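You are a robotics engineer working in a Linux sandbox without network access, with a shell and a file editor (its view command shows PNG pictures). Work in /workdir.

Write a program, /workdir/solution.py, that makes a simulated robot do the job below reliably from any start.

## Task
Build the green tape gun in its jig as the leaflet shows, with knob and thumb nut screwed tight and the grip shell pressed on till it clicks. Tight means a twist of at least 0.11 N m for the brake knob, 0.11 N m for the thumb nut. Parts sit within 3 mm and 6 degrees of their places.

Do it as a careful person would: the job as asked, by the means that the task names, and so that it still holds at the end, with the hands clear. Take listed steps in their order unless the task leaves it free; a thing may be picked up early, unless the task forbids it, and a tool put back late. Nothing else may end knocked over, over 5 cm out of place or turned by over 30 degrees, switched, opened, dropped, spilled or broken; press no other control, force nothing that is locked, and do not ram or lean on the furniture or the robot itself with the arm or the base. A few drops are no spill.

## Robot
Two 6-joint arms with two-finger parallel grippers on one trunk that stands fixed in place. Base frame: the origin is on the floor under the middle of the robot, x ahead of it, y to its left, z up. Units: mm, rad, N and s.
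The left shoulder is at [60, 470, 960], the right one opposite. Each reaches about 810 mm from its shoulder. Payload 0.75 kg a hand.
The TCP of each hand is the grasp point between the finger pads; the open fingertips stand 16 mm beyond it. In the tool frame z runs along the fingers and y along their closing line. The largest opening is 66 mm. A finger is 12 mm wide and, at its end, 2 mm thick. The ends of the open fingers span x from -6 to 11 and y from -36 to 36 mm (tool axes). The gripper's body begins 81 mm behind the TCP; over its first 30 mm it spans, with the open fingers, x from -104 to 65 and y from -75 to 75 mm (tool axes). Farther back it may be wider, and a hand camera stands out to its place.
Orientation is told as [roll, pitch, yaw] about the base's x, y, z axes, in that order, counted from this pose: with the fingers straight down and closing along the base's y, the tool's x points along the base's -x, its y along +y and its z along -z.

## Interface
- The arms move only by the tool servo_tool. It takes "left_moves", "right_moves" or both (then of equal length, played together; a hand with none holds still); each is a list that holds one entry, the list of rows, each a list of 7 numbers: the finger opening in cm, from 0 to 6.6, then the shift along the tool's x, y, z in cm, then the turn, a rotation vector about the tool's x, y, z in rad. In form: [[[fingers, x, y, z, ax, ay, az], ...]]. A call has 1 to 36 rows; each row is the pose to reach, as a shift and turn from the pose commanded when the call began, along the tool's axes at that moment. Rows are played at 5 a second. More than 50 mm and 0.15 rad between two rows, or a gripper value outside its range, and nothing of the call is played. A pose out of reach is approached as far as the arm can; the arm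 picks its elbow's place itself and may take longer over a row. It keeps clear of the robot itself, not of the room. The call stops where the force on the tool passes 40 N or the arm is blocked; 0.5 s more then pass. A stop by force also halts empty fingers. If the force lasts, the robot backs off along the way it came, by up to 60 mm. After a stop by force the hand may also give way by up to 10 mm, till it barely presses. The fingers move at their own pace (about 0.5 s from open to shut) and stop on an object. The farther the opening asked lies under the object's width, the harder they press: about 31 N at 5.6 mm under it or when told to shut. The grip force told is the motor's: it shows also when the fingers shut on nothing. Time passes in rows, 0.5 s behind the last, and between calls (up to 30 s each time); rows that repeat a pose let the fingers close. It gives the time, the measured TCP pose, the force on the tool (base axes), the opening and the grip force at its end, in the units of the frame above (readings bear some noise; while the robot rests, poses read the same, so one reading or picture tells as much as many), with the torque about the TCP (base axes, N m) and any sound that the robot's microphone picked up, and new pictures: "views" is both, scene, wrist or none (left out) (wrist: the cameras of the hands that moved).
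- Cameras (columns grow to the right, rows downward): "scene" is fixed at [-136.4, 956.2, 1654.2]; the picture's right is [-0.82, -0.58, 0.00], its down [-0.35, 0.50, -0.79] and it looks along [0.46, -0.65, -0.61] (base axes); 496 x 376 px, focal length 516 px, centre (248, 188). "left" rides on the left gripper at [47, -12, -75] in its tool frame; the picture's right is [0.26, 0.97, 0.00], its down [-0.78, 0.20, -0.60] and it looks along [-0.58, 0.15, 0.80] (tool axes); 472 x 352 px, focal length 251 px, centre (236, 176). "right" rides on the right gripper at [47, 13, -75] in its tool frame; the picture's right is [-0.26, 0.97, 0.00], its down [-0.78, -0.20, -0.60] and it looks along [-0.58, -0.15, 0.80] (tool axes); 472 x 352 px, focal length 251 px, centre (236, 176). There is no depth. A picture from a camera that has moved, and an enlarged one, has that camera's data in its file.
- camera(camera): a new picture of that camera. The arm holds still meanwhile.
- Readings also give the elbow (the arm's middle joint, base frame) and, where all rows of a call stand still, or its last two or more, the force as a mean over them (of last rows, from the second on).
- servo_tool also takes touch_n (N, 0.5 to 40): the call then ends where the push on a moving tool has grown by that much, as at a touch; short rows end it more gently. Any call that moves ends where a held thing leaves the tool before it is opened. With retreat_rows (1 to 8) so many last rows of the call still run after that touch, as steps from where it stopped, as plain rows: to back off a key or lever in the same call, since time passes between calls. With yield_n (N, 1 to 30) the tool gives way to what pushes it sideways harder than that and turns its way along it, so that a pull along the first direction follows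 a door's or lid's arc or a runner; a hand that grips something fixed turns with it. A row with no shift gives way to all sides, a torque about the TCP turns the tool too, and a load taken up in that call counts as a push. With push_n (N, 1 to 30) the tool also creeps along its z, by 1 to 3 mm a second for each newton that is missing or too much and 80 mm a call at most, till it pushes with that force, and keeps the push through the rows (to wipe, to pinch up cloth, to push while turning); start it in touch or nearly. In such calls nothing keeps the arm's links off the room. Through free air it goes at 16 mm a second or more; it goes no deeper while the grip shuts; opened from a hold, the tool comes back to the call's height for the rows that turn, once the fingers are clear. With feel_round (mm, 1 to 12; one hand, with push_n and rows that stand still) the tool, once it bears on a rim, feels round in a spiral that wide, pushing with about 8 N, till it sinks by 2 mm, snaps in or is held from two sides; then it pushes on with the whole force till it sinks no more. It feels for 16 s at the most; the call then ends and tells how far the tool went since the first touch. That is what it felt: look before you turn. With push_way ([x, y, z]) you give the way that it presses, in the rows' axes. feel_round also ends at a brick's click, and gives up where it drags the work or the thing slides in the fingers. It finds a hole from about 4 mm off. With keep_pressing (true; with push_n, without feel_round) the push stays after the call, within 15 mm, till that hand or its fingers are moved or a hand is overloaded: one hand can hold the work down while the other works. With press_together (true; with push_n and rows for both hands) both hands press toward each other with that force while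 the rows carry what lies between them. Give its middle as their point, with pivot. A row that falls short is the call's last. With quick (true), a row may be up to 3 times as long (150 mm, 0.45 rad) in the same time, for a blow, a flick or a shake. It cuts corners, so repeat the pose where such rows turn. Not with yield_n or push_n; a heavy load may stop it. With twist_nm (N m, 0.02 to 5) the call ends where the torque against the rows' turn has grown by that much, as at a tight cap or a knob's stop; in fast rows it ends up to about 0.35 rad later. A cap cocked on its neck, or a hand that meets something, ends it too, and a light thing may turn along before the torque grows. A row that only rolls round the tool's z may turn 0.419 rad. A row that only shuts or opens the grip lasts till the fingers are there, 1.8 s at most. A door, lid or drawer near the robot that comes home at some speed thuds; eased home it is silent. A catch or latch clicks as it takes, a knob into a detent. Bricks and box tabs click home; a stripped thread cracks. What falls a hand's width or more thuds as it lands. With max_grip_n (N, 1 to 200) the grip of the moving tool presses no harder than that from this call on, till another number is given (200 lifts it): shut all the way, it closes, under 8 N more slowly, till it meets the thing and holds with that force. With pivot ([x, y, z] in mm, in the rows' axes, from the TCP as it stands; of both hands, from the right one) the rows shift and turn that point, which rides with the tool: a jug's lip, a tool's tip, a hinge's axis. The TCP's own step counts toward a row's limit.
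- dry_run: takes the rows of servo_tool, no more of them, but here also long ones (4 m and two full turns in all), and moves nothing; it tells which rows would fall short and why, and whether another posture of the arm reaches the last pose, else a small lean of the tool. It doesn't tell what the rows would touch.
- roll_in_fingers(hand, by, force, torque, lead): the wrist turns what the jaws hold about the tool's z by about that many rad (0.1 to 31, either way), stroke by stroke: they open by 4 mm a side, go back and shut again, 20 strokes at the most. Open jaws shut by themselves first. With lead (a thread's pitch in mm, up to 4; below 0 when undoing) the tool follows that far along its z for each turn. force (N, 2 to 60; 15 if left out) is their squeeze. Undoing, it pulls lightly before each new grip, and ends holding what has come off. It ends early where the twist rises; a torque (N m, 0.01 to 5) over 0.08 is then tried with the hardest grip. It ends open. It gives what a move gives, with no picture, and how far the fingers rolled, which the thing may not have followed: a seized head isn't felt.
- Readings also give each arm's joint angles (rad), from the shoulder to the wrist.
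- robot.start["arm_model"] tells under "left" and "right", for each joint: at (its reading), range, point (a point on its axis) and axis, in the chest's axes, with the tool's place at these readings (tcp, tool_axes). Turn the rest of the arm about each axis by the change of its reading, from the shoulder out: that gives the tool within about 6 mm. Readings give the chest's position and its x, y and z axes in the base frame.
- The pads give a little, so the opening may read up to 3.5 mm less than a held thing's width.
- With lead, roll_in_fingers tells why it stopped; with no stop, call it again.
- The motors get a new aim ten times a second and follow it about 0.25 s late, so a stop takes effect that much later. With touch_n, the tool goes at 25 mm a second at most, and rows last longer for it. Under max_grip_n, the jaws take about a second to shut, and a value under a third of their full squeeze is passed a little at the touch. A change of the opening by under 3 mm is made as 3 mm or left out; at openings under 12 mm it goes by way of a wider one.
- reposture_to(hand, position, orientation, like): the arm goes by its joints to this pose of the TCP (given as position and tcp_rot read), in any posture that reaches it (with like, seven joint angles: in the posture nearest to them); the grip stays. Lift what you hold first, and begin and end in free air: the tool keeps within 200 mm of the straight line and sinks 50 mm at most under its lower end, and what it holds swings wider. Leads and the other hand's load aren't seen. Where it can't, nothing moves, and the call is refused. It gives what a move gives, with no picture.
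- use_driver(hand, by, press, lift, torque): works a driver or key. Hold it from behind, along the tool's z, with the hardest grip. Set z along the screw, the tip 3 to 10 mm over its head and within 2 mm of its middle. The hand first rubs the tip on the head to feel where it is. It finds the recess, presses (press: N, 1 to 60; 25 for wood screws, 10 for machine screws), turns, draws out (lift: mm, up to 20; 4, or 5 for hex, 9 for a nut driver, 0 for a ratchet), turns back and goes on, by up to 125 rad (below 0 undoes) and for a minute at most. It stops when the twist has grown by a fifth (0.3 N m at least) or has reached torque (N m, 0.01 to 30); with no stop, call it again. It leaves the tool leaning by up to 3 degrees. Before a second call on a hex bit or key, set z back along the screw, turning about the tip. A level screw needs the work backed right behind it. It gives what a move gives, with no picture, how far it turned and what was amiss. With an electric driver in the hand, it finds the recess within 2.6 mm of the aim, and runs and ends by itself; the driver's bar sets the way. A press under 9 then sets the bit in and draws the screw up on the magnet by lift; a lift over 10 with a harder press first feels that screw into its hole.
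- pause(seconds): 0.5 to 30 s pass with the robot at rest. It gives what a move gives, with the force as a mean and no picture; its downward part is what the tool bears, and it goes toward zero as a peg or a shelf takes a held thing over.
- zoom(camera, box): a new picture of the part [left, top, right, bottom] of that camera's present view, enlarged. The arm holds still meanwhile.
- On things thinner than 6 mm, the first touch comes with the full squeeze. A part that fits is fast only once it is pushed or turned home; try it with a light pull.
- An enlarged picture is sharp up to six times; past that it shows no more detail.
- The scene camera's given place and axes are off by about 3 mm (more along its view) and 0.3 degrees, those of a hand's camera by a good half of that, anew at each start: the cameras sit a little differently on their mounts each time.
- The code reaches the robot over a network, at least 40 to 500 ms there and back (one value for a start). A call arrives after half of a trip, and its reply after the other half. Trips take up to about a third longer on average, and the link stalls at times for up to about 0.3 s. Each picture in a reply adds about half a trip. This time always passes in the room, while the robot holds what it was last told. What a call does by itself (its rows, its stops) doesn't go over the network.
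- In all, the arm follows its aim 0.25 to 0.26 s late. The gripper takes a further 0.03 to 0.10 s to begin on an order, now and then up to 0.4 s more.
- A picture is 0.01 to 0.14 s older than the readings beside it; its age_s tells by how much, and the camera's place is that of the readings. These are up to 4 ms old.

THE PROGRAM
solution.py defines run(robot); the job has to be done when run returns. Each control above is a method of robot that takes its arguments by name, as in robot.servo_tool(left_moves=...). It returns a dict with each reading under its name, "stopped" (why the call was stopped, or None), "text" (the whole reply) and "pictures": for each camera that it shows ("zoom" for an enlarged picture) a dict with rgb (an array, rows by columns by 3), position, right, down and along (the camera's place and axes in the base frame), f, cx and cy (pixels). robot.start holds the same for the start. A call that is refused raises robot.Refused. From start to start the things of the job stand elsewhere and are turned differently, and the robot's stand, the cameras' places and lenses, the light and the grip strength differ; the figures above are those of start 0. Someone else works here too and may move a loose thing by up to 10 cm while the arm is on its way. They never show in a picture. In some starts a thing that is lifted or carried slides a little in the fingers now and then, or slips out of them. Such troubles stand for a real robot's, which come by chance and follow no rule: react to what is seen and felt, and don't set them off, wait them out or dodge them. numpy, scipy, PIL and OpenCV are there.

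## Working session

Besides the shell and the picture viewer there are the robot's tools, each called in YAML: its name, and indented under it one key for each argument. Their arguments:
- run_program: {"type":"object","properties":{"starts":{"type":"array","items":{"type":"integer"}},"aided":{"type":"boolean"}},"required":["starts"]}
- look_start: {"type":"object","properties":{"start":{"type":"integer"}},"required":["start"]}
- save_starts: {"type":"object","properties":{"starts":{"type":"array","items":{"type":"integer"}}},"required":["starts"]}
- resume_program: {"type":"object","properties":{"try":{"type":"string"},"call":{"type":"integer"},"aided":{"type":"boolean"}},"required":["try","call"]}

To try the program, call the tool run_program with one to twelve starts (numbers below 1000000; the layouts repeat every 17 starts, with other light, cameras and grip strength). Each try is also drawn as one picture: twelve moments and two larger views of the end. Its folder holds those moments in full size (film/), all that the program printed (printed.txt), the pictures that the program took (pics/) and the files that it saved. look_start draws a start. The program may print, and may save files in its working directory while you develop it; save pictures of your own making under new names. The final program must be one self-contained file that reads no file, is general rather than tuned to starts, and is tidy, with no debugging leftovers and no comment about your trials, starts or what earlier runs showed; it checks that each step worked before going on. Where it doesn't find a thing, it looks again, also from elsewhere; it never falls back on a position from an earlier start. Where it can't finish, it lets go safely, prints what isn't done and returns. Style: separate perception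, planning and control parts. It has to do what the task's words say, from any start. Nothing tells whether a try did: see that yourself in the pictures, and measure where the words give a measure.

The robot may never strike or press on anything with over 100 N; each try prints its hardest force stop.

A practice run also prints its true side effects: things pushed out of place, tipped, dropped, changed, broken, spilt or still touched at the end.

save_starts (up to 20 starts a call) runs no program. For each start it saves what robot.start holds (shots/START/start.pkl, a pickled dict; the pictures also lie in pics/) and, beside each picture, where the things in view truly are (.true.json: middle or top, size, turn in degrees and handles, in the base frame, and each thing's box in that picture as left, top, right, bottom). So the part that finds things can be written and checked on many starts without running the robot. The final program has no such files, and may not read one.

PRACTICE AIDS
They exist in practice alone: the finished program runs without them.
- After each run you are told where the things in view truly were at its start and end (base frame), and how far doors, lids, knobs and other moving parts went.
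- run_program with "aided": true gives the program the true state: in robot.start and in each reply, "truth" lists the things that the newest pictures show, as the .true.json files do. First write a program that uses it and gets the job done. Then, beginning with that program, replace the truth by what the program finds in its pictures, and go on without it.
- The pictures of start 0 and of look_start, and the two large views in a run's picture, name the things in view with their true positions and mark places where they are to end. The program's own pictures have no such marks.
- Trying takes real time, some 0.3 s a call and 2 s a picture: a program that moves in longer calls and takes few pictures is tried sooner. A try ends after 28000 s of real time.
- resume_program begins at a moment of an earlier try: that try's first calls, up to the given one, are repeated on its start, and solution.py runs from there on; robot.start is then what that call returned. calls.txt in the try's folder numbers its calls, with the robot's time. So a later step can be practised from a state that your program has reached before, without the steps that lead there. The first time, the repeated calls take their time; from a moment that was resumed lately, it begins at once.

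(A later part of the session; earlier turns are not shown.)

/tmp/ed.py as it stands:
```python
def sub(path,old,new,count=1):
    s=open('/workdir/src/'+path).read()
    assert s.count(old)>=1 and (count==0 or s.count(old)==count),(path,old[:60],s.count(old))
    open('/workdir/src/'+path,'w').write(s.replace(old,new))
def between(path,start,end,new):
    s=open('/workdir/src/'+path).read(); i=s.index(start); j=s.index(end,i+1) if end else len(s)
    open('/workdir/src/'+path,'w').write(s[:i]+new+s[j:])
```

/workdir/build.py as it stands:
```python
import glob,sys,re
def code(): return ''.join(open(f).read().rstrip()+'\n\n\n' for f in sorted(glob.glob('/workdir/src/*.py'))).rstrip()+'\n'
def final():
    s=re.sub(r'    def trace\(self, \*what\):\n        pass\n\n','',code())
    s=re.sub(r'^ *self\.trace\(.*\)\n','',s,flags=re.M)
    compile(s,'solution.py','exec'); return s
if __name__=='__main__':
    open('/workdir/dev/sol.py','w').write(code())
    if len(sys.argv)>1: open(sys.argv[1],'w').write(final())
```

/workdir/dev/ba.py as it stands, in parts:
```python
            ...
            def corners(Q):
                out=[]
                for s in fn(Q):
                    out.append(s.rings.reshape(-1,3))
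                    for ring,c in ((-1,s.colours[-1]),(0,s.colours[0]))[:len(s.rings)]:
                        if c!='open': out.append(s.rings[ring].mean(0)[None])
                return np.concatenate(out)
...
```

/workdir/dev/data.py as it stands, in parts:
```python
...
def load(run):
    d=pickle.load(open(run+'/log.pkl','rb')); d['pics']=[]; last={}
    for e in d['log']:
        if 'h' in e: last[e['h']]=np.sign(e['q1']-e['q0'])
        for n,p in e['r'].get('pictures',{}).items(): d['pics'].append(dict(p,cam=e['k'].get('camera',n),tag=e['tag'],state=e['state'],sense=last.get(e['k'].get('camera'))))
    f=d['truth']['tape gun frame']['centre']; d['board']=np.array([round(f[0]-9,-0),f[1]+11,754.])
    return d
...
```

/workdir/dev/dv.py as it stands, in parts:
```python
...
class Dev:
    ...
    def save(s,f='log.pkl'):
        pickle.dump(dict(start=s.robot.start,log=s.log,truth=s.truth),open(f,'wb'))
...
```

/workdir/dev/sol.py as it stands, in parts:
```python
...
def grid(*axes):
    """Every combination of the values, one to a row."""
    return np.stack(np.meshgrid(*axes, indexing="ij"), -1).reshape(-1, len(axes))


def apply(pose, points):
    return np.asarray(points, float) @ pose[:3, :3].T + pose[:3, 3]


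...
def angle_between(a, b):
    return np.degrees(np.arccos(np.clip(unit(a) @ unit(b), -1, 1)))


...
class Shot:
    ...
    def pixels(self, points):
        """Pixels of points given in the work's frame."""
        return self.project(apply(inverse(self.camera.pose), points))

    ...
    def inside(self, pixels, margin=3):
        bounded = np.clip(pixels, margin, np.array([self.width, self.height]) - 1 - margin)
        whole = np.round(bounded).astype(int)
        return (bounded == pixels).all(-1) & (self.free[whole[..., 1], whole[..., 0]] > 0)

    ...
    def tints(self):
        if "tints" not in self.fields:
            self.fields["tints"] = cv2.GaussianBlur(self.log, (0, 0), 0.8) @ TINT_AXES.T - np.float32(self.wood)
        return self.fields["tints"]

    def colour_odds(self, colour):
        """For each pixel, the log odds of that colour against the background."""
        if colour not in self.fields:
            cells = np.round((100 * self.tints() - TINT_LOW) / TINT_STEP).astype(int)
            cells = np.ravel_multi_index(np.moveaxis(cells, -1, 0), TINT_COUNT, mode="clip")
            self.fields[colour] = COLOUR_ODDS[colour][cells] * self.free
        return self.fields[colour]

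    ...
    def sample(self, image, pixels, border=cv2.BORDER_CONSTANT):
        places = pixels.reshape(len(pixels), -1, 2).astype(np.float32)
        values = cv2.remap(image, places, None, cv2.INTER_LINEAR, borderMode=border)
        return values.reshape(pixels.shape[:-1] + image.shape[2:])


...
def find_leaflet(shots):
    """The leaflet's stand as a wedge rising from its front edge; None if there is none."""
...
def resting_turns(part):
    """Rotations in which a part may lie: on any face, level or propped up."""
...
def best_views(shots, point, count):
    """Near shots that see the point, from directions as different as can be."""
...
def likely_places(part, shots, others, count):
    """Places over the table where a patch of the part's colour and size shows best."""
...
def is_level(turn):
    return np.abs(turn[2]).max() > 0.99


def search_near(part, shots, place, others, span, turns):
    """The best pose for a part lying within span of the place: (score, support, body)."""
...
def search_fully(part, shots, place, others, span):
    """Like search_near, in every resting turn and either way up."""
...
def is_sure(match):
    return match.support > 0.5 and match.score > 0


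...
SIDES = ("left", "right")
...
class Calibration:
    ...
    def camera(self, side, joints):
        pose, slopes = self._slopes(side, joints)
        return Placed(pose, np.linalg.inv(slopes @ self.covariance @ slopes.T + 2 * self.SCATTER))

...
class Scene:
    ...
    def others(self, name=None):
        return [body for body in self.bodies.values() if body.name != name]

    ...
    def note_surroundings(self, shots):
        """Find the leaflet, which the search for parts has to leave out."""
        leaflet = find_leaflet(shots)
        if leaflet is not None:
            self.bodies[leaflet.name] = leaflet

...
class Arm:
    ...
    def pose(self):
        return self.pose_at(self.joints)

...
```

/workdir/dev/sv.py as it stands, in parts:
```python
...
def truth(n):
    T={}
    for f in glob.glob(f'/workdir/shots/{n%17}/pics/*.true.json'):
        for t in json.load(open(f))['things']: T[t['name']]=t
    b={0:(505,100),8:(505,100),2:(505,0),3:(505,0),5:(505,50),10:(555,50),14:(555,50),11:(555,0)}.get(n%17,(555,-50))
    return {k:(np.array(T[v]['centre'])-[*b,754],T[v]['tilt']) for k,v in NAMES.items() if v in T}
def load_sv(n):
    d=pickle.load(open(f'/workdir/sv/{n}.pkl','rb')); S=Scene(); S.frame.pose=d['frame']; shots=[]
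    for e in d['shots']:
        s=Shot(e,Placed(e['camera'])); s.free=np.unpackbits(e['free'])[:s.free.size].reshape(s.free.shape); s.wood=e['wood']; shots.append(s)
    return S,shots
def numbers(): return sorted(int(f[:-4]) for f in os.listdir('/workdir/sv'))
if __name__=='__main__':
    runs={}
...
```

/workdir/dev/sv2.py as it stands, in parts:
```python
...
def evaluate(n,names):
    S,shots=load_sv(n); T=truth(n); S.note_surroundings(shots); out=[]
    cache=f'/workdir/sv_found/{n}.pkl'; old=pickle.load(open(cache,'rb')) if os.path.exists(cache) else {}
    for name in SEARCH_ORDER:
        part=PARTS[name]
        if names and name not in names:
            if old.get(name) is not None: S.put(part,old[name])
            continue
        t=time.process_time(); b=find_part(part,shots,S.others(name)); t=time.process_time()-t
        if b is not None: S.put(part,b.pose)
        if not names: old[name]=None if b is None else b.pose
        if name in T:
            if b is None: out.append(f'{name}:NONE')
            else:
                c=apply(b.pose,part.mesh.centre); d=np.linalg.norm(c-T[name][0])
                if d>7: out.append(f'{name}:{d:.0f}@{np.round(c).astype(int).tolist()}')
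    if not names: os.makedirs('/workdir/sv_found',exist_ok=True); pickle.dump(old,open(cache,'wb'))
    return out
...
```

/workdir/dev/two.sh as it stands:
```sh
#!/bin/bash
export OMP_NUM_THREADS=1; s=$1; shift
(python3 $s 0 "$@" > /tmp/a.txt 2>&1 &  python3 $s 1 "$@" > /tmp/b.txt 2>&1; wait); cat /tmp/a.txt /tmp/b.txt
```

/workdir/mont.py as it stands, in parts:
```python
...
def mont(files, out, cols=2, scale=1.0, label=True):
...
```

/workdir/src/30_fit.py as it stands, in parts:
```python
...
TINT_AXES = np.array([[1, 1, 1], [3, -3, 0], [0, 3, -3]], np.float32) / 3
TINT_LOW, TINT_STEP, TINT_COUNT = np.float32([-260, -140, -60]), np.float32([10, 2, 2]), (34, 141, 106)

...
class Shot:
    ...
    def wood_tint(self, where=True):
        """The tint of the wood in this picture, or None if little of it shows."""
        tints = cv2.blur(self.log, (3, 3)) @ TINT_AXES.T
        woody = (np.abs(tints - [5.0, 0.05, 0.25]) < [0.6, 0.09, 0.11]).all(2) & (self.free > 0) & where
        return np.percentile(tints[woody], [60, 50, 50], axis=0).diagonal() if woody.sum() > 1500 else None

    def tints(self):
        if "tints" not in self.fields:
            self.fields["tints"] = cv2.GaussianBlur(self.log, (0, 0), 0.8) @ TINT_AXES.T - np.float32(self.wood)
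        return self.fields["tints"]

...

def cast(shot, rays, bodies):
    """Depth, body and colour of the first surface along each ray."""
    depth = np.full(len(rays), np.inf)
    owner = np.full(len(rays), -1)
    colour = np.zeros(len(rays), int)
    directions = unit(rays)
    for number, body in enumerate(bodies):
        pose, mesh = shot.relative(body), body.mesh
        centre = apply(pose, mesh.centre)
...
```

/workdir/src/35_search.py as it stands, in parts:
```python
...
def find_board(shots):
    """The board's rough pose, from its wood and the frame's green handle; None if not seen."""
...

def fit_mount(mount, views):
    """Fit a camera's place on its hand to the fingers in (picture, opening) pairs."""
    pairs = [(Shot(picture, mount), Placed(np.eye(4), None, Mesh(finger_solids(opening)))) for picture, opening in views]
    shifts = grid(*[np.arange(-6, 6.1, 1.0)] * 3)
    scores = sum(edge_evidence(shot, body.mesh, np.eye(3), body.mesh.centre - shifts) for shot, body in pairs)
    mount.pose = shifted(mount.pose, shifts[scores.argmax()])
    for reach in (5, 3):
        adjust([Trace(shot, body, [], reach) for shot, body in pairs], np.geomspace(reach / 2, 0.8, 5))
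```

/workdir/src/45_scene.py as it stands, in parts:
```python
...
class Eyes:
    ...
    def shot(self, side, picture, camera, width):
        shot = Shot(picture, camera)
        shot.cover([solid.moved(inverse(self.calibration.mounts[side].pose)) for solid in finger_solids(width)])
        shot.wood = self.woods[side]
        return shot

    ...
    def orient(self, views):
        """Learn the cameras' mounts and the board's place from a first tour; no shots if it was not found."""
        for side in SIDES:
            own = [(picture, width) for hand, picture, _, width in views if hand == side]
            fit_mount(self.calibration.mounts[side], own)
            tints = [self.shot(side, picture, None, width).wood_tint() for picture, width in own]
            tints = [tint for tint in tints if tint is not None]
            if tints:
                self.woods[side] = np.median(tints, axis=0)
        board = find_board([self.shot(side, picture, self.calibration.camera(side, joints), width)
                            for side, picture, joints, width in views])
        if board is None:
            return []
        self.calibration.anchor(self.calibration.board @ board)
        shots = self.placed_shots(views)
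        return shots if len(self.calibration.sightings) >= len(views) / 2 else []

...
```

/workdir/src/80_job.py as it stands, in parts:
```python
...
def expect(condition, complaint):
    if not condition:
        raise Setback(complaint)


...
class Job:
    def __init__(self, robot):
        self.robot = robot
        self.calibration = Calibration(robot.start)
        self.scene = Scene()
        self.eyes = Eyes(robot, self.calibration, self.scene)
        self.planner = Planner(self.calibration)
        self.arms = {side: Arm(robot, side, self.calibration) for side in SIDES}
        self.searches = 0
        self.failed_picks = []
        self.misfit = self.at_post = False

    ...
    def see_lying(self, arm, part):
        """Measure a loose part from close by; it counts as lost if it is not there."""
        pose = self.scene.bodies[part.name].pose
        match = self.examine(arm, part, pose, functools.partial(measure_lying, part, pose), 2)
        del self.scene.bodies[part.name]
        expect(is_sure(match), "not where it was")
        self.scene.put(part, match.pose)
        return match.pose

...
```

```bash
cd /workdir/dev; cat > sv3.py <<'E'
from sv import *
def setup(n,name):
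    S,shots=load_sv(n); S.note_surroundings(shots); old=pickle.load(open(f'/workdir/sv_found/{n}.pkl','rb'))
    for k in SEARCH_ORDER[:SEARCH_ORDER.index(name)]:
        if old.get(k) is not None: S.put(PARTS[k],old[k])
    return S,shots,truth(n)[name][0]
if __name__=='__main__':
  name=sys.argv[1]; part=PARTS[name]
  for n in map(int,sys.argv[2:]):
    S,shots,t=setup(n,name); others=S.others(name)
    level_turns=[turn for turn in resting_turns(part) if is_level(turn)]; span=8+.3*part.mesh.radius
    print(n,'true',t)
    places=likely_places(part,shots,others,25); rank=[i for i,p in enumerate(places) if np.linalg.norm((p-t)[:2])<18]
    print('  rank',rank)
    for place in places[:6]+[t]:
        views=best_views(shots,place,4)
        sc,sup,b=search_near(part,views,place,others,span,level_turns)
        print('  ',np.round(place),f'{sc/(len(views)+.7):.0f} sup {sup:.2f} n{len(views)}',apply(b.pose,part.mesh.centre),int(angle_between(b.pose[:3,2],UP)))
    sc,sup,b=search_fully(part,views,t,others,span); print('  full',f'{sc/(len(views)+.7):.0f} sup {sup:.2f}',apply(b.pose,part.mesh.centre),int(angle_between(b.pose[:3,2],UP)))
E
export OMP_NUM_THREADS=1; python3 sv3.py guide 61 72 108 105 107 109 > /tmp/a.txt & (python3 sv3.py wiper 105; python3 sv3.py washer 68) > /tmp/b.txt; wait; cat /tmp/a.txt /tmp/b.txt
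```

```text
61 true [ 104. -179.   26.]
  rank [0]
   [ 104. -176.   45.] 87 sup 0.79 n4 [ 105.8 -179.1   20.6] 0
   [140.  84.  19.] 103 sup 0.73 n4 [157.4  62.7   0.3] 98
   [144. -20.  19.] 75 sup 0.76 n4 [161.5 -34.1  -8.2] 90
   [132.  20.  32.] 73 sup 0.72 n4 [155.8  15.2  -2. ] 90
   [136. -64.  32.] 74 sup 0.72 n4 [157.5 -57.8  -3.7] 90
   [ 144. -100.   19.] 84 sup 0.75 n4 [156.6 -86.8  -2.2] 87
   [ 104. -179.   26.] 84 sup 0.79 n4 [ 105.8 -179.3   20.5] 0
  full 84 sup 0.79 [ 105.8 -179.3   20.5] 0
72 true [ -60. -225.   26.]
  rank [0]
   [ -60. -224.   45.] 96 sup 0.78 n4 [ -59.7 -225.1   25.7] 1
   [156. 112.   6.] 101 sup 0.73 n4 [161.5  93.7   0.1] 89
   [160. 208.  -7.] 36 sup 0.62 n4 [169.6 194.6  -4.4] 90
   [ 228. -508.   58.] 36 sup 0.74 n3 [ 221.6 -505.8   -2.8] 89
   [152.  44.  19.] 64 sup 0.72 n4 [163.3  36.9  -5.2] 94
   [212. 432.  58.] 19 sup 0.65 n4 [197.4 421.8  -5.6] 90
   [ -60. -225.   26.] 91 sup 0.76 n4 [ -59.7 -225.    25.8] 1
  full 91 sup 0.76 [ -59.7 -225.    25.8] 1
108 true [ -39. -190.   26.]
  rank [0]
   [ -40. -192.   45.] 109 sup 0.82 n4 [ -38.6 -190.1   25.2] 0
   [172. 184.  19.] 109 sup 0.74 n4 [187.4 161.7  -1. ] 90
   [172. 120.  19.] 87 sup 0.72 n4 [187.8 133.2  -1.7] 84
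   [160.  44.  32.] 75 sup 0.74 n4 [183.   13.6  -0.2] 90
   [172.  80.  19.] 39 sup 0.59 n4 [189.6  56.5   5.5] 85
   [168. -72.  19.] 94 sup 0.73 n4 [186.8 -46.2  -5. ] 90
   [ -39. -190.   26.] 115 sup 0.83 n4 [ -38.6 -190.1   25.3] 0
  full 115 sup 0.83 [ -38.6 -190.1   25.3] 0
105 true [ -60. -225.   26.]
  rank []
   [  60. -332.    6.] 35 sup 0.64 n4 [  75.6 -342.8   -2.5] 90
   [-120.  -16.   -7.] 25 sup 0.63 n4 [-123.9  -31.4   -1. ] 90
   [  -4. -328.    6.] -8 sup 0.63 n4 [ -15.1 -343.3    8.6] 89
   [-112. -336.    6.] 33 sup 0.70 n4 [-123.8 -323.9   -4.8] 94
   [  96. -336.    6.] 4 sup 0.71 n4 [ 105.6 -325.6   -5.3] 90
   [-56.  68.  58.] 13 sup 0.65 n4 [-51.6  55.   29.4] 5
   [ -60. -225.   26.] 95 sup 0.82 n4 [ -60.5 -224.6   26.6] 1
  full 97 sup 0.82 [ -60.4 -224.6   26.5] 1
107 true [  14. -161.   26.]
  rank [0]
   [  12. -156.   45.] 88 sup 0.79 n4 [  14.7 -160.4   25.5] 1
   [180. 148.  19.] 96 sup 0.73 n4 [198.7 123.7  -4.7] 90
   [172.  80.  32.] 94 sup 0.72 n4 [196.8  94.9  -3.3] 89
   [172.   4.  32.] 51 sup 0.65 n4 [194.5  19.4  -2.6] 90
   [208. 440.  58.] 47 sup 0.71 n4 [214.2 427.7 -12. ] 90
   [224. 516.  58.] -38 sup 0.52 n4 [227.5 530.6  23. ] 90
   [  14. -161.   26.] 88 sup 0.77 n4 [  14.6 -160.6   25.5] 0
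  full 88 sup 0.77 [  14.6 -160.6   25.5] 0
109 true [ -54. -210.   26.]
  rank [0]
   [ -56. -208.   45.] 106 sup 0.83 n4 [ -54.  -210.    24.9] 0
   [152. 180.  19.] 109 sup 0.74 n4 [170.4 157.4   1.2] 96
   [160. 108.  19.] 74 sup 0.72 n4 [177.7 113.9  -7.5] 90
   [152.  44.  32.] 56 sup 0.68 n4 [171.   43.9   2.4] 90
   [156. 144.  19.] 102 sup 0.72 n4 [169.6 155.5   2. ] 94
   [168. -72.  19.] 58 sup 0.67 n4 [174.7 -59.1   3.7] 90
   [ -54. -210.   26.] 108 sup 0.83 n4 [ -54.  -210.    24.9] 0
  full 108 sup 0.83 [ -54.  -210.    24.9] 0
105 true [ -26. -355.    3.]
  rank []
68 true [-75. 175.  11.]
  rank []
   [-160.  196.   -7.] 102 sup 0.63 n4 [-172.5  190.9  -16.8] 10
   [156. 100.  -7.] 52 sup 0.66 n4 [165.1 101.2  -0.8] 90
   [40. 88. 13.] -6 sup 0.55 n4 [43.4 61.4 22.2] 89
   [-16.  76.  13.] -10 sup 0.52 n4 [-20.   88.5  13.7] 90
   [-144.  224.   13.] 77 sup 0.60 n4 [-148.7  204.5  -14.4] 0
   [-44.  60.  13.] 39 sup 0.67 n4 [-54.9  41.7  26.6] 86
   [-75. 175.  11.] 91 sup 0.84 n4 [-75.3 175.5  12. ] 0
  full 92 sup 0.84 [-75.3 175.6  11.9] 0Traceback (most recent call last):
  File "/workdir/dev/sv3.py", line 17, in <module>
    sc,sup,b=search_near(part,views,place,others,span,level_turns)
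             ~~~~~~~~~~~^^^^^^^^^^^^^^^^^^^^^^^^^^^^^^^^^^^^^^^^^^
  File "/workdir/dev/sol.py", line 1093, in search_near
    ranked = rank_turns(part, shots[:3], [(turn, floor - UP * ((mesh.corners - mesh.centre) @ turn[2]).min())
                                          for turn in turns], 3.0)
  File "/workdir/dev/sol.py", line 1080, in rank_turns
    ranked.append((scores.max() + 0.1 * abs(scores.max()) * is_level(turn), turn, centres[scores.argmax()]))
                   ^^^^^^^^^^
AttributeError: 'int' object has no attribute 'max'
```

```bash
cd /workdir/dev; cat > sv4.py <<'E'
from sv import *
rows=[]
for n in numbers():
    S,shots=load_sv(n); l=find_leaflet(shots)
    if l is None: rows.append((n%17,n,None)); continue
    c=apply(l.pose,l.mesh.corners); c=c[c[:,2]<0]; 
    a=l.pose[:3,3]; b=apply(l.pose,[0,0,np.ptp(l.mesh.corners[:,2])])
    rows.append((n%17,n,np.round(np.r_[a[:2],b[:2]]).astype(int).tolist(),np.round(100*(shots[-1].wood-[5,0,0])).tolist()))
last=None
for r in sorted(rows): 
    print('\n'*(r[0]!=last),r[0] if r[0]!=last else '',f'{r[1]}:{r[2]}',end=''); last=r[0]
E
OMP_NUM_THREADS=1 python3 sv4.py
```

```text
 0 34:[196, 231, 188, -243]  51:[196, 231, 189, -239]  68:[199, 231, 193, -211]  102:[196, 231, 191, -243]
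 1 18:[168, 235, 184, -211]  35:[168, 235, 181, -207]  52:[168, 235, 185, -211]  69:[168, 235, 182, -207]  103:[167, 235, 182, -211]
 2 2:[160, 211, 176, -239]  70:[156, 207, 179, -238]  104:[160, 211, 178, -235]
 3 71:[155, 307, 174, -135]  105:[157, 299, 175, -143]
 4 38:[161, 231, 173, -215]  72:[170, 243, 168, -211]  106:[161, 235, 171, -215]
 5 22:[195, 279, 194, -167]  39:[197, 275, 193, -171]  56:[197, 275, 193, -171]  107:[195, 279, 194, -171]
 6 6:[187, 311, 181, -131]  74:[189, 311, 182, -135]  108:[191, 315, 185, -135]
 7 41:[162, 307, 185, -134]  58:[163, 307, 184, -135]  109:[162, 307, 187, -134]
 8 59:[185, 251, 163, -194]
 9 9:[165, 179, 165, -275]  77:[171, 187, 156, -267]
 10 27:[158, 223, 158, -235]  44:[154, 215, 155, -235]  61:[154, 215, 160, -231]  78:[158, 219, 159, -235]
 11 28:[174, 255, 195, -195]  62:[175, 251, 195, -195]
 12 63:[179, 247, 192, -211]
 13 13:[190, 247, 191, -195]  64:[190, 247, 195, -195]
 14 31:[159, 267, 176, -179]  48:[156, 267, 178, -178]  65:[153, 263, 176, -174]  82:[153, 267, 176, -174]
 15 49:[174, 247, 174, -207]  66:[169, 243, 172, -207]  100:[167, 239, 176, -207]
 16 84:[164, 227, 158, -223]  101:[166, 227, 161, -219]
```

```bash
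cd /workdir/dev; cat > sv5.py <<'E'
from sv3 import *
name=sys.argv[1]; part=PARTS[name]; n=int(sys.argv[2])
S,shots,t=setup(n,name); ims=[]
print([np.round(s.wood,2).tolist() for s in shots[::6]], likely_places(part,shots,S.others(name),6))
for s in shots:
    p=s.pixels(t)
    if not s.inside(p,3): continue
    x,y=np.round(p).astype(int); rgb=np.clip(np.exp(s.log)-18,0,255).astype('uint8'); o=np.uint8(np.clip(s.colour_odds(part.colour)*60+128,0,255))
    both=[np.pad(a,((40,40),(40,40),(0,0)))[y:y+80,x:x+80] for a in (rgb,np.dstack([o]*3))]
    ims.append(Image.fromarray(cv2.resize(np.concatenate(both),None,fx=2,fy=2))); print(np.round(100*s.tints()[y,x]),end=' ')
mont(ims,sys.argv[3],8,1)
E
export OMP_NUM_THREADS=1; python3 sv5.py wiper 105 /tmp/1.png; echo; python3 sv5.py guide 105 /tmp/2.png; echo; python3 sv5.py washer 68 /tmp/3.png; python3 -c "
from PIL import Image
ims=[Image.open(f'/tmp/{i}.png') for i in (1,2,3)]
m=Image.new('RGB',(max(i.width for i in ims),sum(i.height for i in ims)));y=0
for i in ims: m.paste(i,(0,y)); y+=i.height
m.save('/tmp/m.png')"
```

```text
[[4.92, 0.07, 0.25], [5.0, 0.05, 0.25]] [array([-300. , -208. ,   57.5]), array([-300. , -472. ,   57.5]), array([-300. , -520. ,   57.5]), array([-300. ,  188. ,   57.5]), array([-300. , -160. ,   57.5]), array([-300. ,  452. ,   57.5])]
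[ 3. -1. 10.] [20. -8. 27.] [-25.  -5.  64.] [ 5. -5. 67.] [-16.  -5. 108.] [-18.  -4. 103.] 
[[4.92, 0.07, 0.25], [5.0, 0.05, 0.25]] [array([  60. , -332. ,    5.9]), array([-120.,  -16.,   -7.]), array([  -4. , -328. ,    5.9]), array([-112. , -336. ,    5.9]), array([  96. , -336. ,    5.9]), array([-56. ,  68. ,  57.5])]
[ 13.  -8. -15.] [-20. -15. -14.] [ 12. -20. -22.] [ 34. -23. -27.] [ 15. -23. -27.] 
[[5.07, 0.08, 0.15], [4.91, 0.04, 0.23]] [array([-160.,  196.,   -7.]), array([156., 100.,  -7.]), array([40., 88., 13.]), array([-16.,  76.,  13.]), array([-144.,  224.,   13.]), array([-44.,  60.,  13.])]
[-81.  -7.  -6.] [-66. -11. -14.] [-60. -14. -17.] [-68. -10. -13.] [-99.  -5.  -6.] [-15. -10. -18.] 
```

View /tmp/m.png

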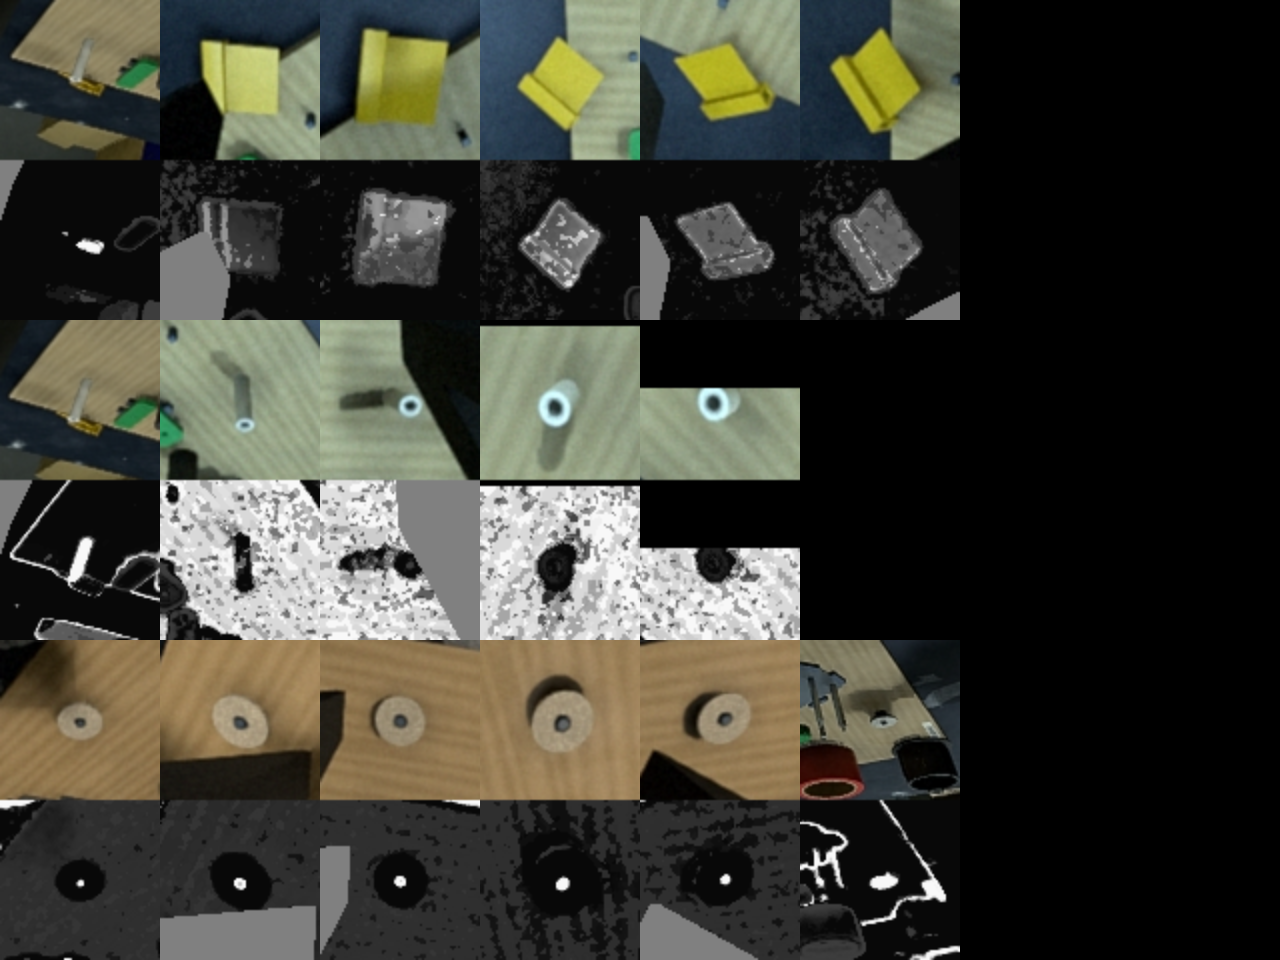

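```bash
cd /workdir/dev; cat > sv6.py <<'E'
from sv import *
P=grid(np.arange(-120,121,4.),np.arange(-340,341,4.),[0])
for n in numbers()[int(sys.argv[1])::2]:
    S,shots=load_sv(n); out=[]
    for own in (shots[:6],shots[6:]):
        ts=[]
        for s in own:
            px=s.pixels(P); px=px[s.inside(px)]
            if len(px)>800: ts.append(np.percentile(s.sample(cv2.blur(s.log,(3,3))@TINT_AXES.T,px),[60,50,50],axis=0).diagonal())
        m=np.median(ts,0); out.append(f'{np.round(100*m).astype(int)} d{np.round(100*(own[0].wood-m)).astype(int)}')
    print(n,*out,end=' | ')
E
./two.sh sv6.py | tr -s ' ' | sed 's/\[ /[/g'
```

```text
2 [498 7 32] d[3 0 0] [517 9 33] d[8 0 -1] | 9 [506 4 25] d[5 0 0] [510 2 23] d[0 0 0] | 18 [512 4 23] d[0 0 0] [508 0 21] d[4 0 0] | 27 [481 3 24] d[6 0 0] [520 4 23] d[1 0 0] | 31 [488 6 23] d[2 0 0] [510 3 21] d[3 0 0] | 35 [499 3 25] d[0 0 0] [512 3 25] d[1 0 0] | 39 [486 6 24] d[1 0 0] [531 7 25] d[3 0 0] | 44 [497 5 27] d[1 0 0] [477 3 28] d[3 0 0] | 49 [499 1 25] d[1 0 0] [491 1 25] d[2 0 0] | 52 [498 4 21] d[2 0 0] [504 4 21] d[2 0 0] | 58 [502 5 22] d[2 0 0] [514 3 21] d[1 0 0] | 61 [509 3 22] d[3 0 0] [524 6 23] d[0 0 0] | 63 [498 6 31] d[2 0 0] [506 5 29] d[0 0 0] | 65 [490 10 32] d[10 0 0] [522 9 29] d[-1 0 0] | 68 [486 17 34] d[21 -10 -18] [488 4 23] d[3 0 0] | 70 [500 5 23] d[0 0 0] [504 6 21] d[3 0 0] | 72 [518 5 31] d[1 0 0] [486 6 29] d[1 0 0] | 77 [524 11 35] d[5 -1 -2] [505 8 31] d[6 0 0] | 82 [487 5 25] d[2 0 0] [515 4 21] d[1 0 0] | 100 [515 0 22] d[1 0 0] [494 4 25] d[0 0 0] | 102 [492 5 24] d[4 0 0] [490 4 25] d[3 0 0] | 104 [497 13 29] d[4 0 0] [500 10 29] d[3 0 0] | 106 [514 6 22] d[1 0 0] [500 0 17] d[2 0 0] | 108 [493 1 23] d[1 0 0] [513 4 24] d[1 0 0] | 6 [503 3 23] d[1 0 0] [517 1 20] d[2 0 0] | 13 [509 5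 25] d[1 0 0] [505 6 24] d[2 0 0] | 22 [481 5 24] d[2 0 0] [509 3 22] d[0 0 0] | 28 [491 3 23] d[5 0 0] [520 1 19] d[0 0 0] | 34 [489 0 19] d[3 0 0] [499 3 21] d[3 0 0] | 38 [497 3 21] d[4 0 0] [511 7 23] d[-2 0 0] | 41 [503 3 24] d[1 0 0] [518 4 25] d[1 0 0] | 48 [493 1 22] d[8 0 0] [523 1 21] d[0 0 0] | 51 [503 2 22] d[2 0 0] [514 6 24] d[2 0 0] | 56 [515 7 27] d[0 0 0] [508 6 25] d[2 0 0] | 59 [490 9 30] d[10 0 0] [534 5 25] d[-1 0 1] | 62 [512 6 25] d[1 0 0] [496 1 23] d[2 0 1] | 64 [498 4 20] d[1 0 0] [507 5 20] d[2 0 0] | 66 [507 6 25] d[1 0 0] [500 6 25] d[0 0 0] | 69 [497 6 23] d[0 0 0] [503 3 24] d[1 0 0] | 71 [489 2 25] d[2 0 0] [505 -4 19] d[1 1 0] | 74 [509 7 25] d[1 0 0] [515 6 23] d[4 0 0] | 78 [506 8 28] d[3 0 0] [485 5 23] d[3 0 0] | 84 [510 8 27] d[2 0 0] [498 3 23] d[0 0 0] | 101 [512 2 25] d[7 0 0] [503 1 25] d[0 0 0] | 103 [500 5 26] d[3 0 0] [523 3 26] d[-3 0 0] | 105 [489 6 26] d[3 0 0] [509 -8 17] d[-9 13 8] | 107 [478 4 24] d[4 0 0] [512 2 24] d[0 0 0] | 109 [493 7 23] d[5 0 0] [514 6 23] d[1 0 0] | 
```

```bash
cd /workdir/dev; cat > sv7.py <<'E'
from sv import *
P=grid(np.arange(-120,121,4.),np.arange(-340,341,4.),[0])
def rough(shots):
    tints=np.concatenate([(cv2.blur(s.log,(3,3))@TINT_AXES.T)[s.free>0][::7] for s in shots])
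    wood=np.array([5.0,.05,.25])
    for reach in (0.16,0.1,0.07,0.05):
        near=(np.abs(tints-wood)<[0.45,reach,reach]).all(1)
        if near.any(): wood=np.r_[5.0,np.median(tints[near,1:],0)]
    return wood
for n in numbers()[int(sys.argv[1])::2]:
    S,shots=load_sv(n); out=[]
    for own in (shots[:6],shots[6:]):
        ts=[]
        for s in own:
            px=s.pixels(P); px=px[s.inside(px)]
            if len(px)>800: ts.append(np.percentile(s.sample(cv2.blur(s.log,(3,3))@TINT_AXES.T,px),[60,50,50],axis=0).diagonal())
        m=np.median(ts,0); d=np.round(100*(rough(own)-m)).astype(int)[1:]
        if np.abs(d).max()>1: print(n,d,end=' | ')
E
./two.sh sv7.py | tr -s ' ' | sed 's/\[ /[/g'; grep -n "wood_tint\|woods\|find_part\|\.wood\b" ../src/*.py
```

```text
../src/30_fit.py:72:        self.wood = None
../src/30_fit.py:110:    def wood_tint(self, where=True):
../src/30_fit.py:118:            self.fields["tints"] = cv2.GaussianBlur(self.log, (0, 0), 0.8) @ TINT_AXES.T - np.float32(self.wood)
../src/35_search.py:274:def find_part(part, shots, others):
../src/45_scene.py:54:        self.woods = {side: np.array([5.0, 0.05, 0.25]) for side in SIDES}
../src/45_scene.py:75:        shot.wood = self.woods[side]
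../src/45_scene.py:111:            tints = [self.shot(side, picture, None, width).wood_tint() for picture, width in own]
../src/45_scene.py:114:                self.woods[side] = np.median(tints, axis=0)
../src/80_job.py:122:        body = find_part(part, shots, self.scene.others(part.name))
```

```bash
cd /workdir/dev; python3 - <<'E'
from ed import *
between('30_fit.py','    def wood_tint(self','    def tints(self)','')
sub('30_fit.py','''def cast(shot, rays, bodies):''','''def wood_tint(shots):
    """The tint that the board's wood has in these shots of one camera."""
    tints = np.concatenate([(cv2.blur(shot.log, (3, 3)) @ TINT_AXES.T)[shot.free > 0][::7] for shot in shots])
    wood = USUAL_WOOD
    for brightness, hue in ((0.45, 0.16), (0.45, 0.1), (0.5, 0.07), (0.6, 0.07)):
        near = (np.abs(tints - wood) < [brightness, hue, hue]).all(1)
        if near.any():
            wood = np.percentile(tints[near], [60, 50, 50], axis=0).diagonal()
    return wood


def cast(shot, rays, bodies):''')
sub('30_fit.py','''TINT_LOW, TINT_STEP''','''USUAL_WOOD = np.array([5.0, 0.05, 0.25])
TINT_LOW, TINT_STEP''')
sub('45_scene.py','{side: np.array([5.0, 0.05, 0.25]) for side in SIDES}','dict.fromkeys(SIDES, USUAL_WOOD)')
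between('45_scene.py','            tints = [self.shot(side, picture, None, width).wood_tint()','        board = find_board(','''            self.woods[side] = wood_tint([self.shot(side, picture, None, width) for picture, width in own])
''')
between('35_search.py','def find_part(','def fit_mount(','''def merit(score, body, views, others, duds):
    """A find's score for each view, marked down on the leaflet's white rim and where closer looks showed nothing."""
    centre = apply(body.pose, body.mesh.centre)
    doubts = sum(np.linalg.norm(dud - centre) < 25 for dud in duds)
    doubts += any(np.linalg.norm(apply(other.pose, other.mesh.cloud) - centre, axis=1).min() < 10
                  for other in others if other.name == "leaflet")
    return (score - 0.4 * doubts * abs(score)) / (len(views) + 0.7)


def find_part(part, shots, others, duds):
    """Look for a part all over the table; None if nothing matches well."""
    level_turns = [turn for turn in resting_turns(part) if is_level(turn)]
    span, glances = 8 + 0.3 * part.mesh.radius, []
    for place in likely_places(part, shots, others, (3 if part.mesh.radius > 45 else 6) + 2 * len(duds)):
        views = best_views(shots, place, 4)
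        if views:
            score, _, body = search_near(part, views, place, others, span, level_turns)
            glances.append((merit(score, body, views, others, duds), place, views))
    glances.sort(key=lambda entry: -entry[0])
    results = []
    for glance, place, views in glances[:2]:
        if not results or glance > 0.6 * results[0][0]:
            score, support, body = search_fully(part, views, place, others, span)
            results.append((merit(score, body, views, others, duds), support, body))
    _, support, body = max(results, key=lambda entry: entry[0], default=(0, 0, None))
    return body if support > 0.5 else None


''')
sub('80_job.py','find_part(part, shots, self.scene.others(part.name))','find_part(part, shots, self.scene.others(part.name), self.duds)')
sub('80_job.py','''        self.failed_picks = []
        self.misfit = self.at_post = False''','''        self.failed_picks, self.duds = [], []
        self.misfit = self.at_post = False''')
sub('80_job.py','''        del self.scene.bodies[part.name]
        expect(is_sure(match), "not where it was")
''','''        del self.scene.bodies[part.name]
        self.duds = [] if is_sure(match) else self.duds + [apply(pose, part.mesh.centre)]
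        expect(is_sure(match), "not where it was")
''')
E
cd ..; python3 build.py; cd dev; sed -i 's/S.others(name)); t=/S.others(name),[]); t=/' sv2.py
python3 - <<'E'
import re
s=open('sv.py').read()
s=s.replace("    return S,shots\n","    for own in (shots[:6],shots[6:]):\n        w=wood_tint(own)\n        for s in own: s.wood=w\n    return S,shots\n")
open('sv.py','w').write(s)
s=open('sv7.py').read()
s=s.replace("d=np.round(100*(rough(own)-m)).astype(int)[1:]","d=np.round(100*(wood_tint(own)-m)).astype(int)").replace("np.abs(d).max()>1","np.abs(d[1:]).max()>1 or abs(d[0]-2)>5")
open('sv7.py','w').write(s)
E
./two.sh sv7.py | tr -s ' ' | sed 's/\[ /[/g'; grep -n "def cloud\|self.cloud" ../src/20_shapes.py
```

```text
Traceback (most recent call last):
 File "/workdir/dev/sv7.py", line 11, in <module>
 S,shots=load_sv(n); out=[]
 ~~~~~~~^^^
 File "/workdir/dev/sv.py", line 16, in load_sv
 w=wood_tint(own)
 File "/workdir/dev/sol.py", line 645, in wood_tint
 wood = USUAL_WOOD
 ^^^^^^^^^^
NameError: name 'USUAL_WOOD' is not defined
Traceback (most recent call last):
 File "/workdir/dev/sv7.py", line 11, in <module>
 S,shots=load_sv(n); out=[]
 ~~~~~~~^^^
 File "/workdir/dev/sv.py", line 16, in load_sv
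 w=wood_tint(own)
 File "/workdir/dev/sol.py", line 645, in wood_tint
 wood = USUAL_WOOD
 ^^^^^^^^^^
NameError: name 'USUAL_WOOD' is not defined
119:    def cloud(self):Traceback (most recent call last):
  File "<stdin>", line 15, in <module>
  File "/workdir/dev/ed.py", line 3, in sub
    assert s.count(old)>=1 and (count==0 or s.count(old)==count),(path,old[:60],s.count(old))
           ^^^^^^^^^^^^^^^^^^^^^^^^^^^^^^^^^^^^^^^^^^^^^^^^^^^^^
AssertionError: ('30_fit.py', 'TINT_LOW, TINT_STEP', 2)
```

```bash
cd /workdir/dev; python3 - <<'E'
from ed import *
sub('30_fit.py','''TINT_LOW, TINT_STEP, TINT_COUNT =''','''USUAL_WOOD = np.array([5.0, 0.05, 0.25])
TINT_LOW, TINT_STEP, TINT_COUNT =''')
sub('45_scene.py','{side: np.array([5.0, 0.05, 0.25]) for side in SIDES}','dict.fromkeys(SIDES, USUAL_WOOD)')
between('45_scene.py','            tints = [self.shot(side, picture, None, width).wood_tint()','        board = find_board(','''            self.woods[side] = wood_tint([self.shot(side, picture, None, width) for picture, width in own])
''')
between('35_search.py','def find_part(','def fit_mount(','''def merit(score, body, views, others, duds):
    """A find's score for each view, marked down on the leaflet's white rim and where closer looks showed nothing."""
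    centre = apply(body.pose, body.mesh.centre)
    doubts = sum(np.linalg.norm(dud - centre) < 25 for dud in duds)
    doubts += any(np.linalg.norm(apply(other.pose, other.mesh.cloud) - centre, axis=1).min() < 10
                  for other in others if other.name == "leaflet")
    return (score - 0.4 * doubts * abs(score)) / (len(views) + 0.7)


def find_part(part, shots, others, duds):
    """Look for a part all over the table; None if nothing matches well."""
    level_turns = [turn for turn in resting_turns(part) if is_level(turn)]
    span, glances = 8 + 0.3 * part.mesh.radius, []
    for place in likely_places(part, shots, others, (3 if part.mesh.radius > 45 else 6) + 2 * len(duds)):
        views = best_views(shots, place, 4)
        if views:
            score, _, body = search_near(part, views, place, others, span, level_turns)
            glances.append((merit(score, body, views, others, duds), place, views))
    glances.sort(key=lambda entry: -entry[0])
    results = []
    for glance, place, views in glances[:2]:
        if not results or glance > 0.6 * results[0][0]:
            score, support, body = search_fully(part, views, place, others, span)
            results.append((merit(score, body, views, others, duds), support, body))
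    _, support, body = max(results, key=lambda entry: entry[0], default=(0, 0, None))
    return body if support > 0.5 else None


''')
sub('80_job.py','find_part(part, shots, self.scene.others(part.name))','find_part(part, shots, self.scene.others(part.name), self.duds)')
sub('80_job.py','''        self.failed_picks = []
        self.misfit = self.at_post = False''','''        self.failed_picks, self.duds = [], []
        self.misfit = self.at_post = False''')
sub('80_job.py','''        del self.scene.bodies[part.name]
        expect(is_sure(match), "not where it was")
''','''        del self.scene.bodies[part.name]
        self.duds = [] if is_sure(match) else self.duds + [apply(pose, part.mesh.centre)]
        expect(is_sure(match), "not where it was")
''')
E
cd ..; python3 build.py; cd dev; ./two.sh sv7.py | tr -s ' ' | sed 's/\[ /[/g'; sed -n 115,135p ../src/20_shapes.py; grep -n -B8 -A12 "other arm\|force" ../runs/038_start107/trace.txt | cut -c1-170 | head -60;  grep -n "stopped\|force" ../runs/038_start10[57]/calls.txt | grep -vi "torque\|twist" | cut -c1-260 | head
```

```text
27 [8 0 0] | 65 [9 0 0] | 48 [8 0 0] | 59 [11 0 0] | 101 [8 0 0] |         points = a[faces] + np.sqrt(u) * ((b - a)[faces] + v * (c - b)[faces])
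        return points, unit(normals[faces]), self.colours[faces]

    def cloud(self):
        """Points all over the body, close enough together to test for clearance."""
        return np.r_[self.corners, self.points, self.surface(np.clip(self.radius / 25, 1.5, 6))[0]]

    @staticmethod
    def _add(solid, corners, triangles, colours, edges, normals, sides):
        rings = solid.rings
        count, size = rings.shape[:2]
        index = len(corners) + np.arange(count * size).reshape(count, size)
        after = np.roll(index, -1, axis=1)
        corners.extend(rings.reshape(-1, 3))
        following = np.roll(rings, -1, axis=1)
        caps = unit(np.cross(rings, following).sum(1))
        faces = unit(np.cross(following[1:] - rings[:-1], rings[1:] - following[:-1]))
        below = -caps[0] if count > 1 else caps[0]
        faces = np.concatenate([np.tile(below, (1, size, 1)), faces, np.tile(caps[-1], (1, size, 1))])
        for ring, colour, order in ((-1, solid.colours[-1], 1), (0, solid.colours[0], -1))[:count]:
27-[58 134s] lower washer 0 [-0.7  0.7 -1.1] [-1.1  0.5  3.7]
28-[66 140s] seen washer v5 sup 0.73 sc 7.0 [45.7 75.8  5. ] tilt 1  n4
29-== checkpoint hub call 66 cpu 53
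30-[70 154s] seen hub v6 sup 0.74 sc 8.9 [-143.   339.2   27.4] tilt 17  n2
31-[79 172s] at grasp hub left [-1.1  0.8 -0.4] 0.6 0.0
32-[81 175s] shut hub 21.0 22
33-[83 177s] held hub v7 sup 0.71 sc 7.5 [-139.5  338.2   69.8] tilt 17  n1 in [-8.2  0.5 31.1] w 21.0
34-[83 177s] move hub left seat
35:   <88 servo_tool> the left forearm leant on something, up to 25 N stopped in row 9 (right hand): the force on the tool passed its limit at 40 N (the readings are from
36-[89 203s] far left [10.   2.4] [ 43.6  93.8 224.5]
37-[91 203s] unregistered right [0. 0.] [-156.4    3.5  362.4]
38-[91 203s] held hub v8 sup 0.67 sc 2.7 [ 49.   80.1 105.3] tilt 8  n3 in [-7.8  0.1 31. ] w 21.0
39-[91 203s] line up hub [-1.  -1.7  7.9] 7.9
40:   <92 servo_tool> left hand out of reach, approached as far as the arm can: row 3 (row 3: the arm would meet the other arm; short by 6.0 mm and 0.035 rad) the left fo
41:!! hub: the arm was stopped (the other arm is in its way)
42-[92 208s] move hub left seat
43-   <94 servo_tool> the left forearm leant on something, up to 4 N
44-[103 232s] held hub v9 sup 0.71 sc 7.2 [ 34.2  74.4 116.5] tilt 7  n3 in [-10.    1.8  29.5] w 21.0
45-[103 232s] line up hub [13.5 -1.  -3.3] 7.4
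46-[110 244s] held hub v10 sup 0.70 sc 6.8 [ 45.   77.5 115.9] tilt 0  n3 in [-10.3   0.2  27.3] w 21.0
47-[110 244s] line up hub [-0.1 -1.2 -2.4] 0.4
48-[114 255s] lower hub 0 [-0.4 -0.9 -1. ] [-0.4 -0.8  1.2]
49-[117 255s] held hub v11 sup 0.71 sc 7.3 [ 44.6  75.6 100.7] tilt 1  n3 in [-10.1   0.1  27.1] w 21.0
50-[118 259s] lower hub 0 [ 2.5 -1.7  3.3] [-7.4  3.6  2.7]
51-[119 261s] lower hub 0 [ 3.4 -1.4  3.1] [ 2.5 -1.4  2.1]
52-[120 263s] lower hub 0 [ 3.4 -1.4  5.4] [-1.8  3.2  6.4]
53-[121 265s] lower hub 3 [ 4.  -1.7  5.1] [-4.3  2.3  4.6]
```

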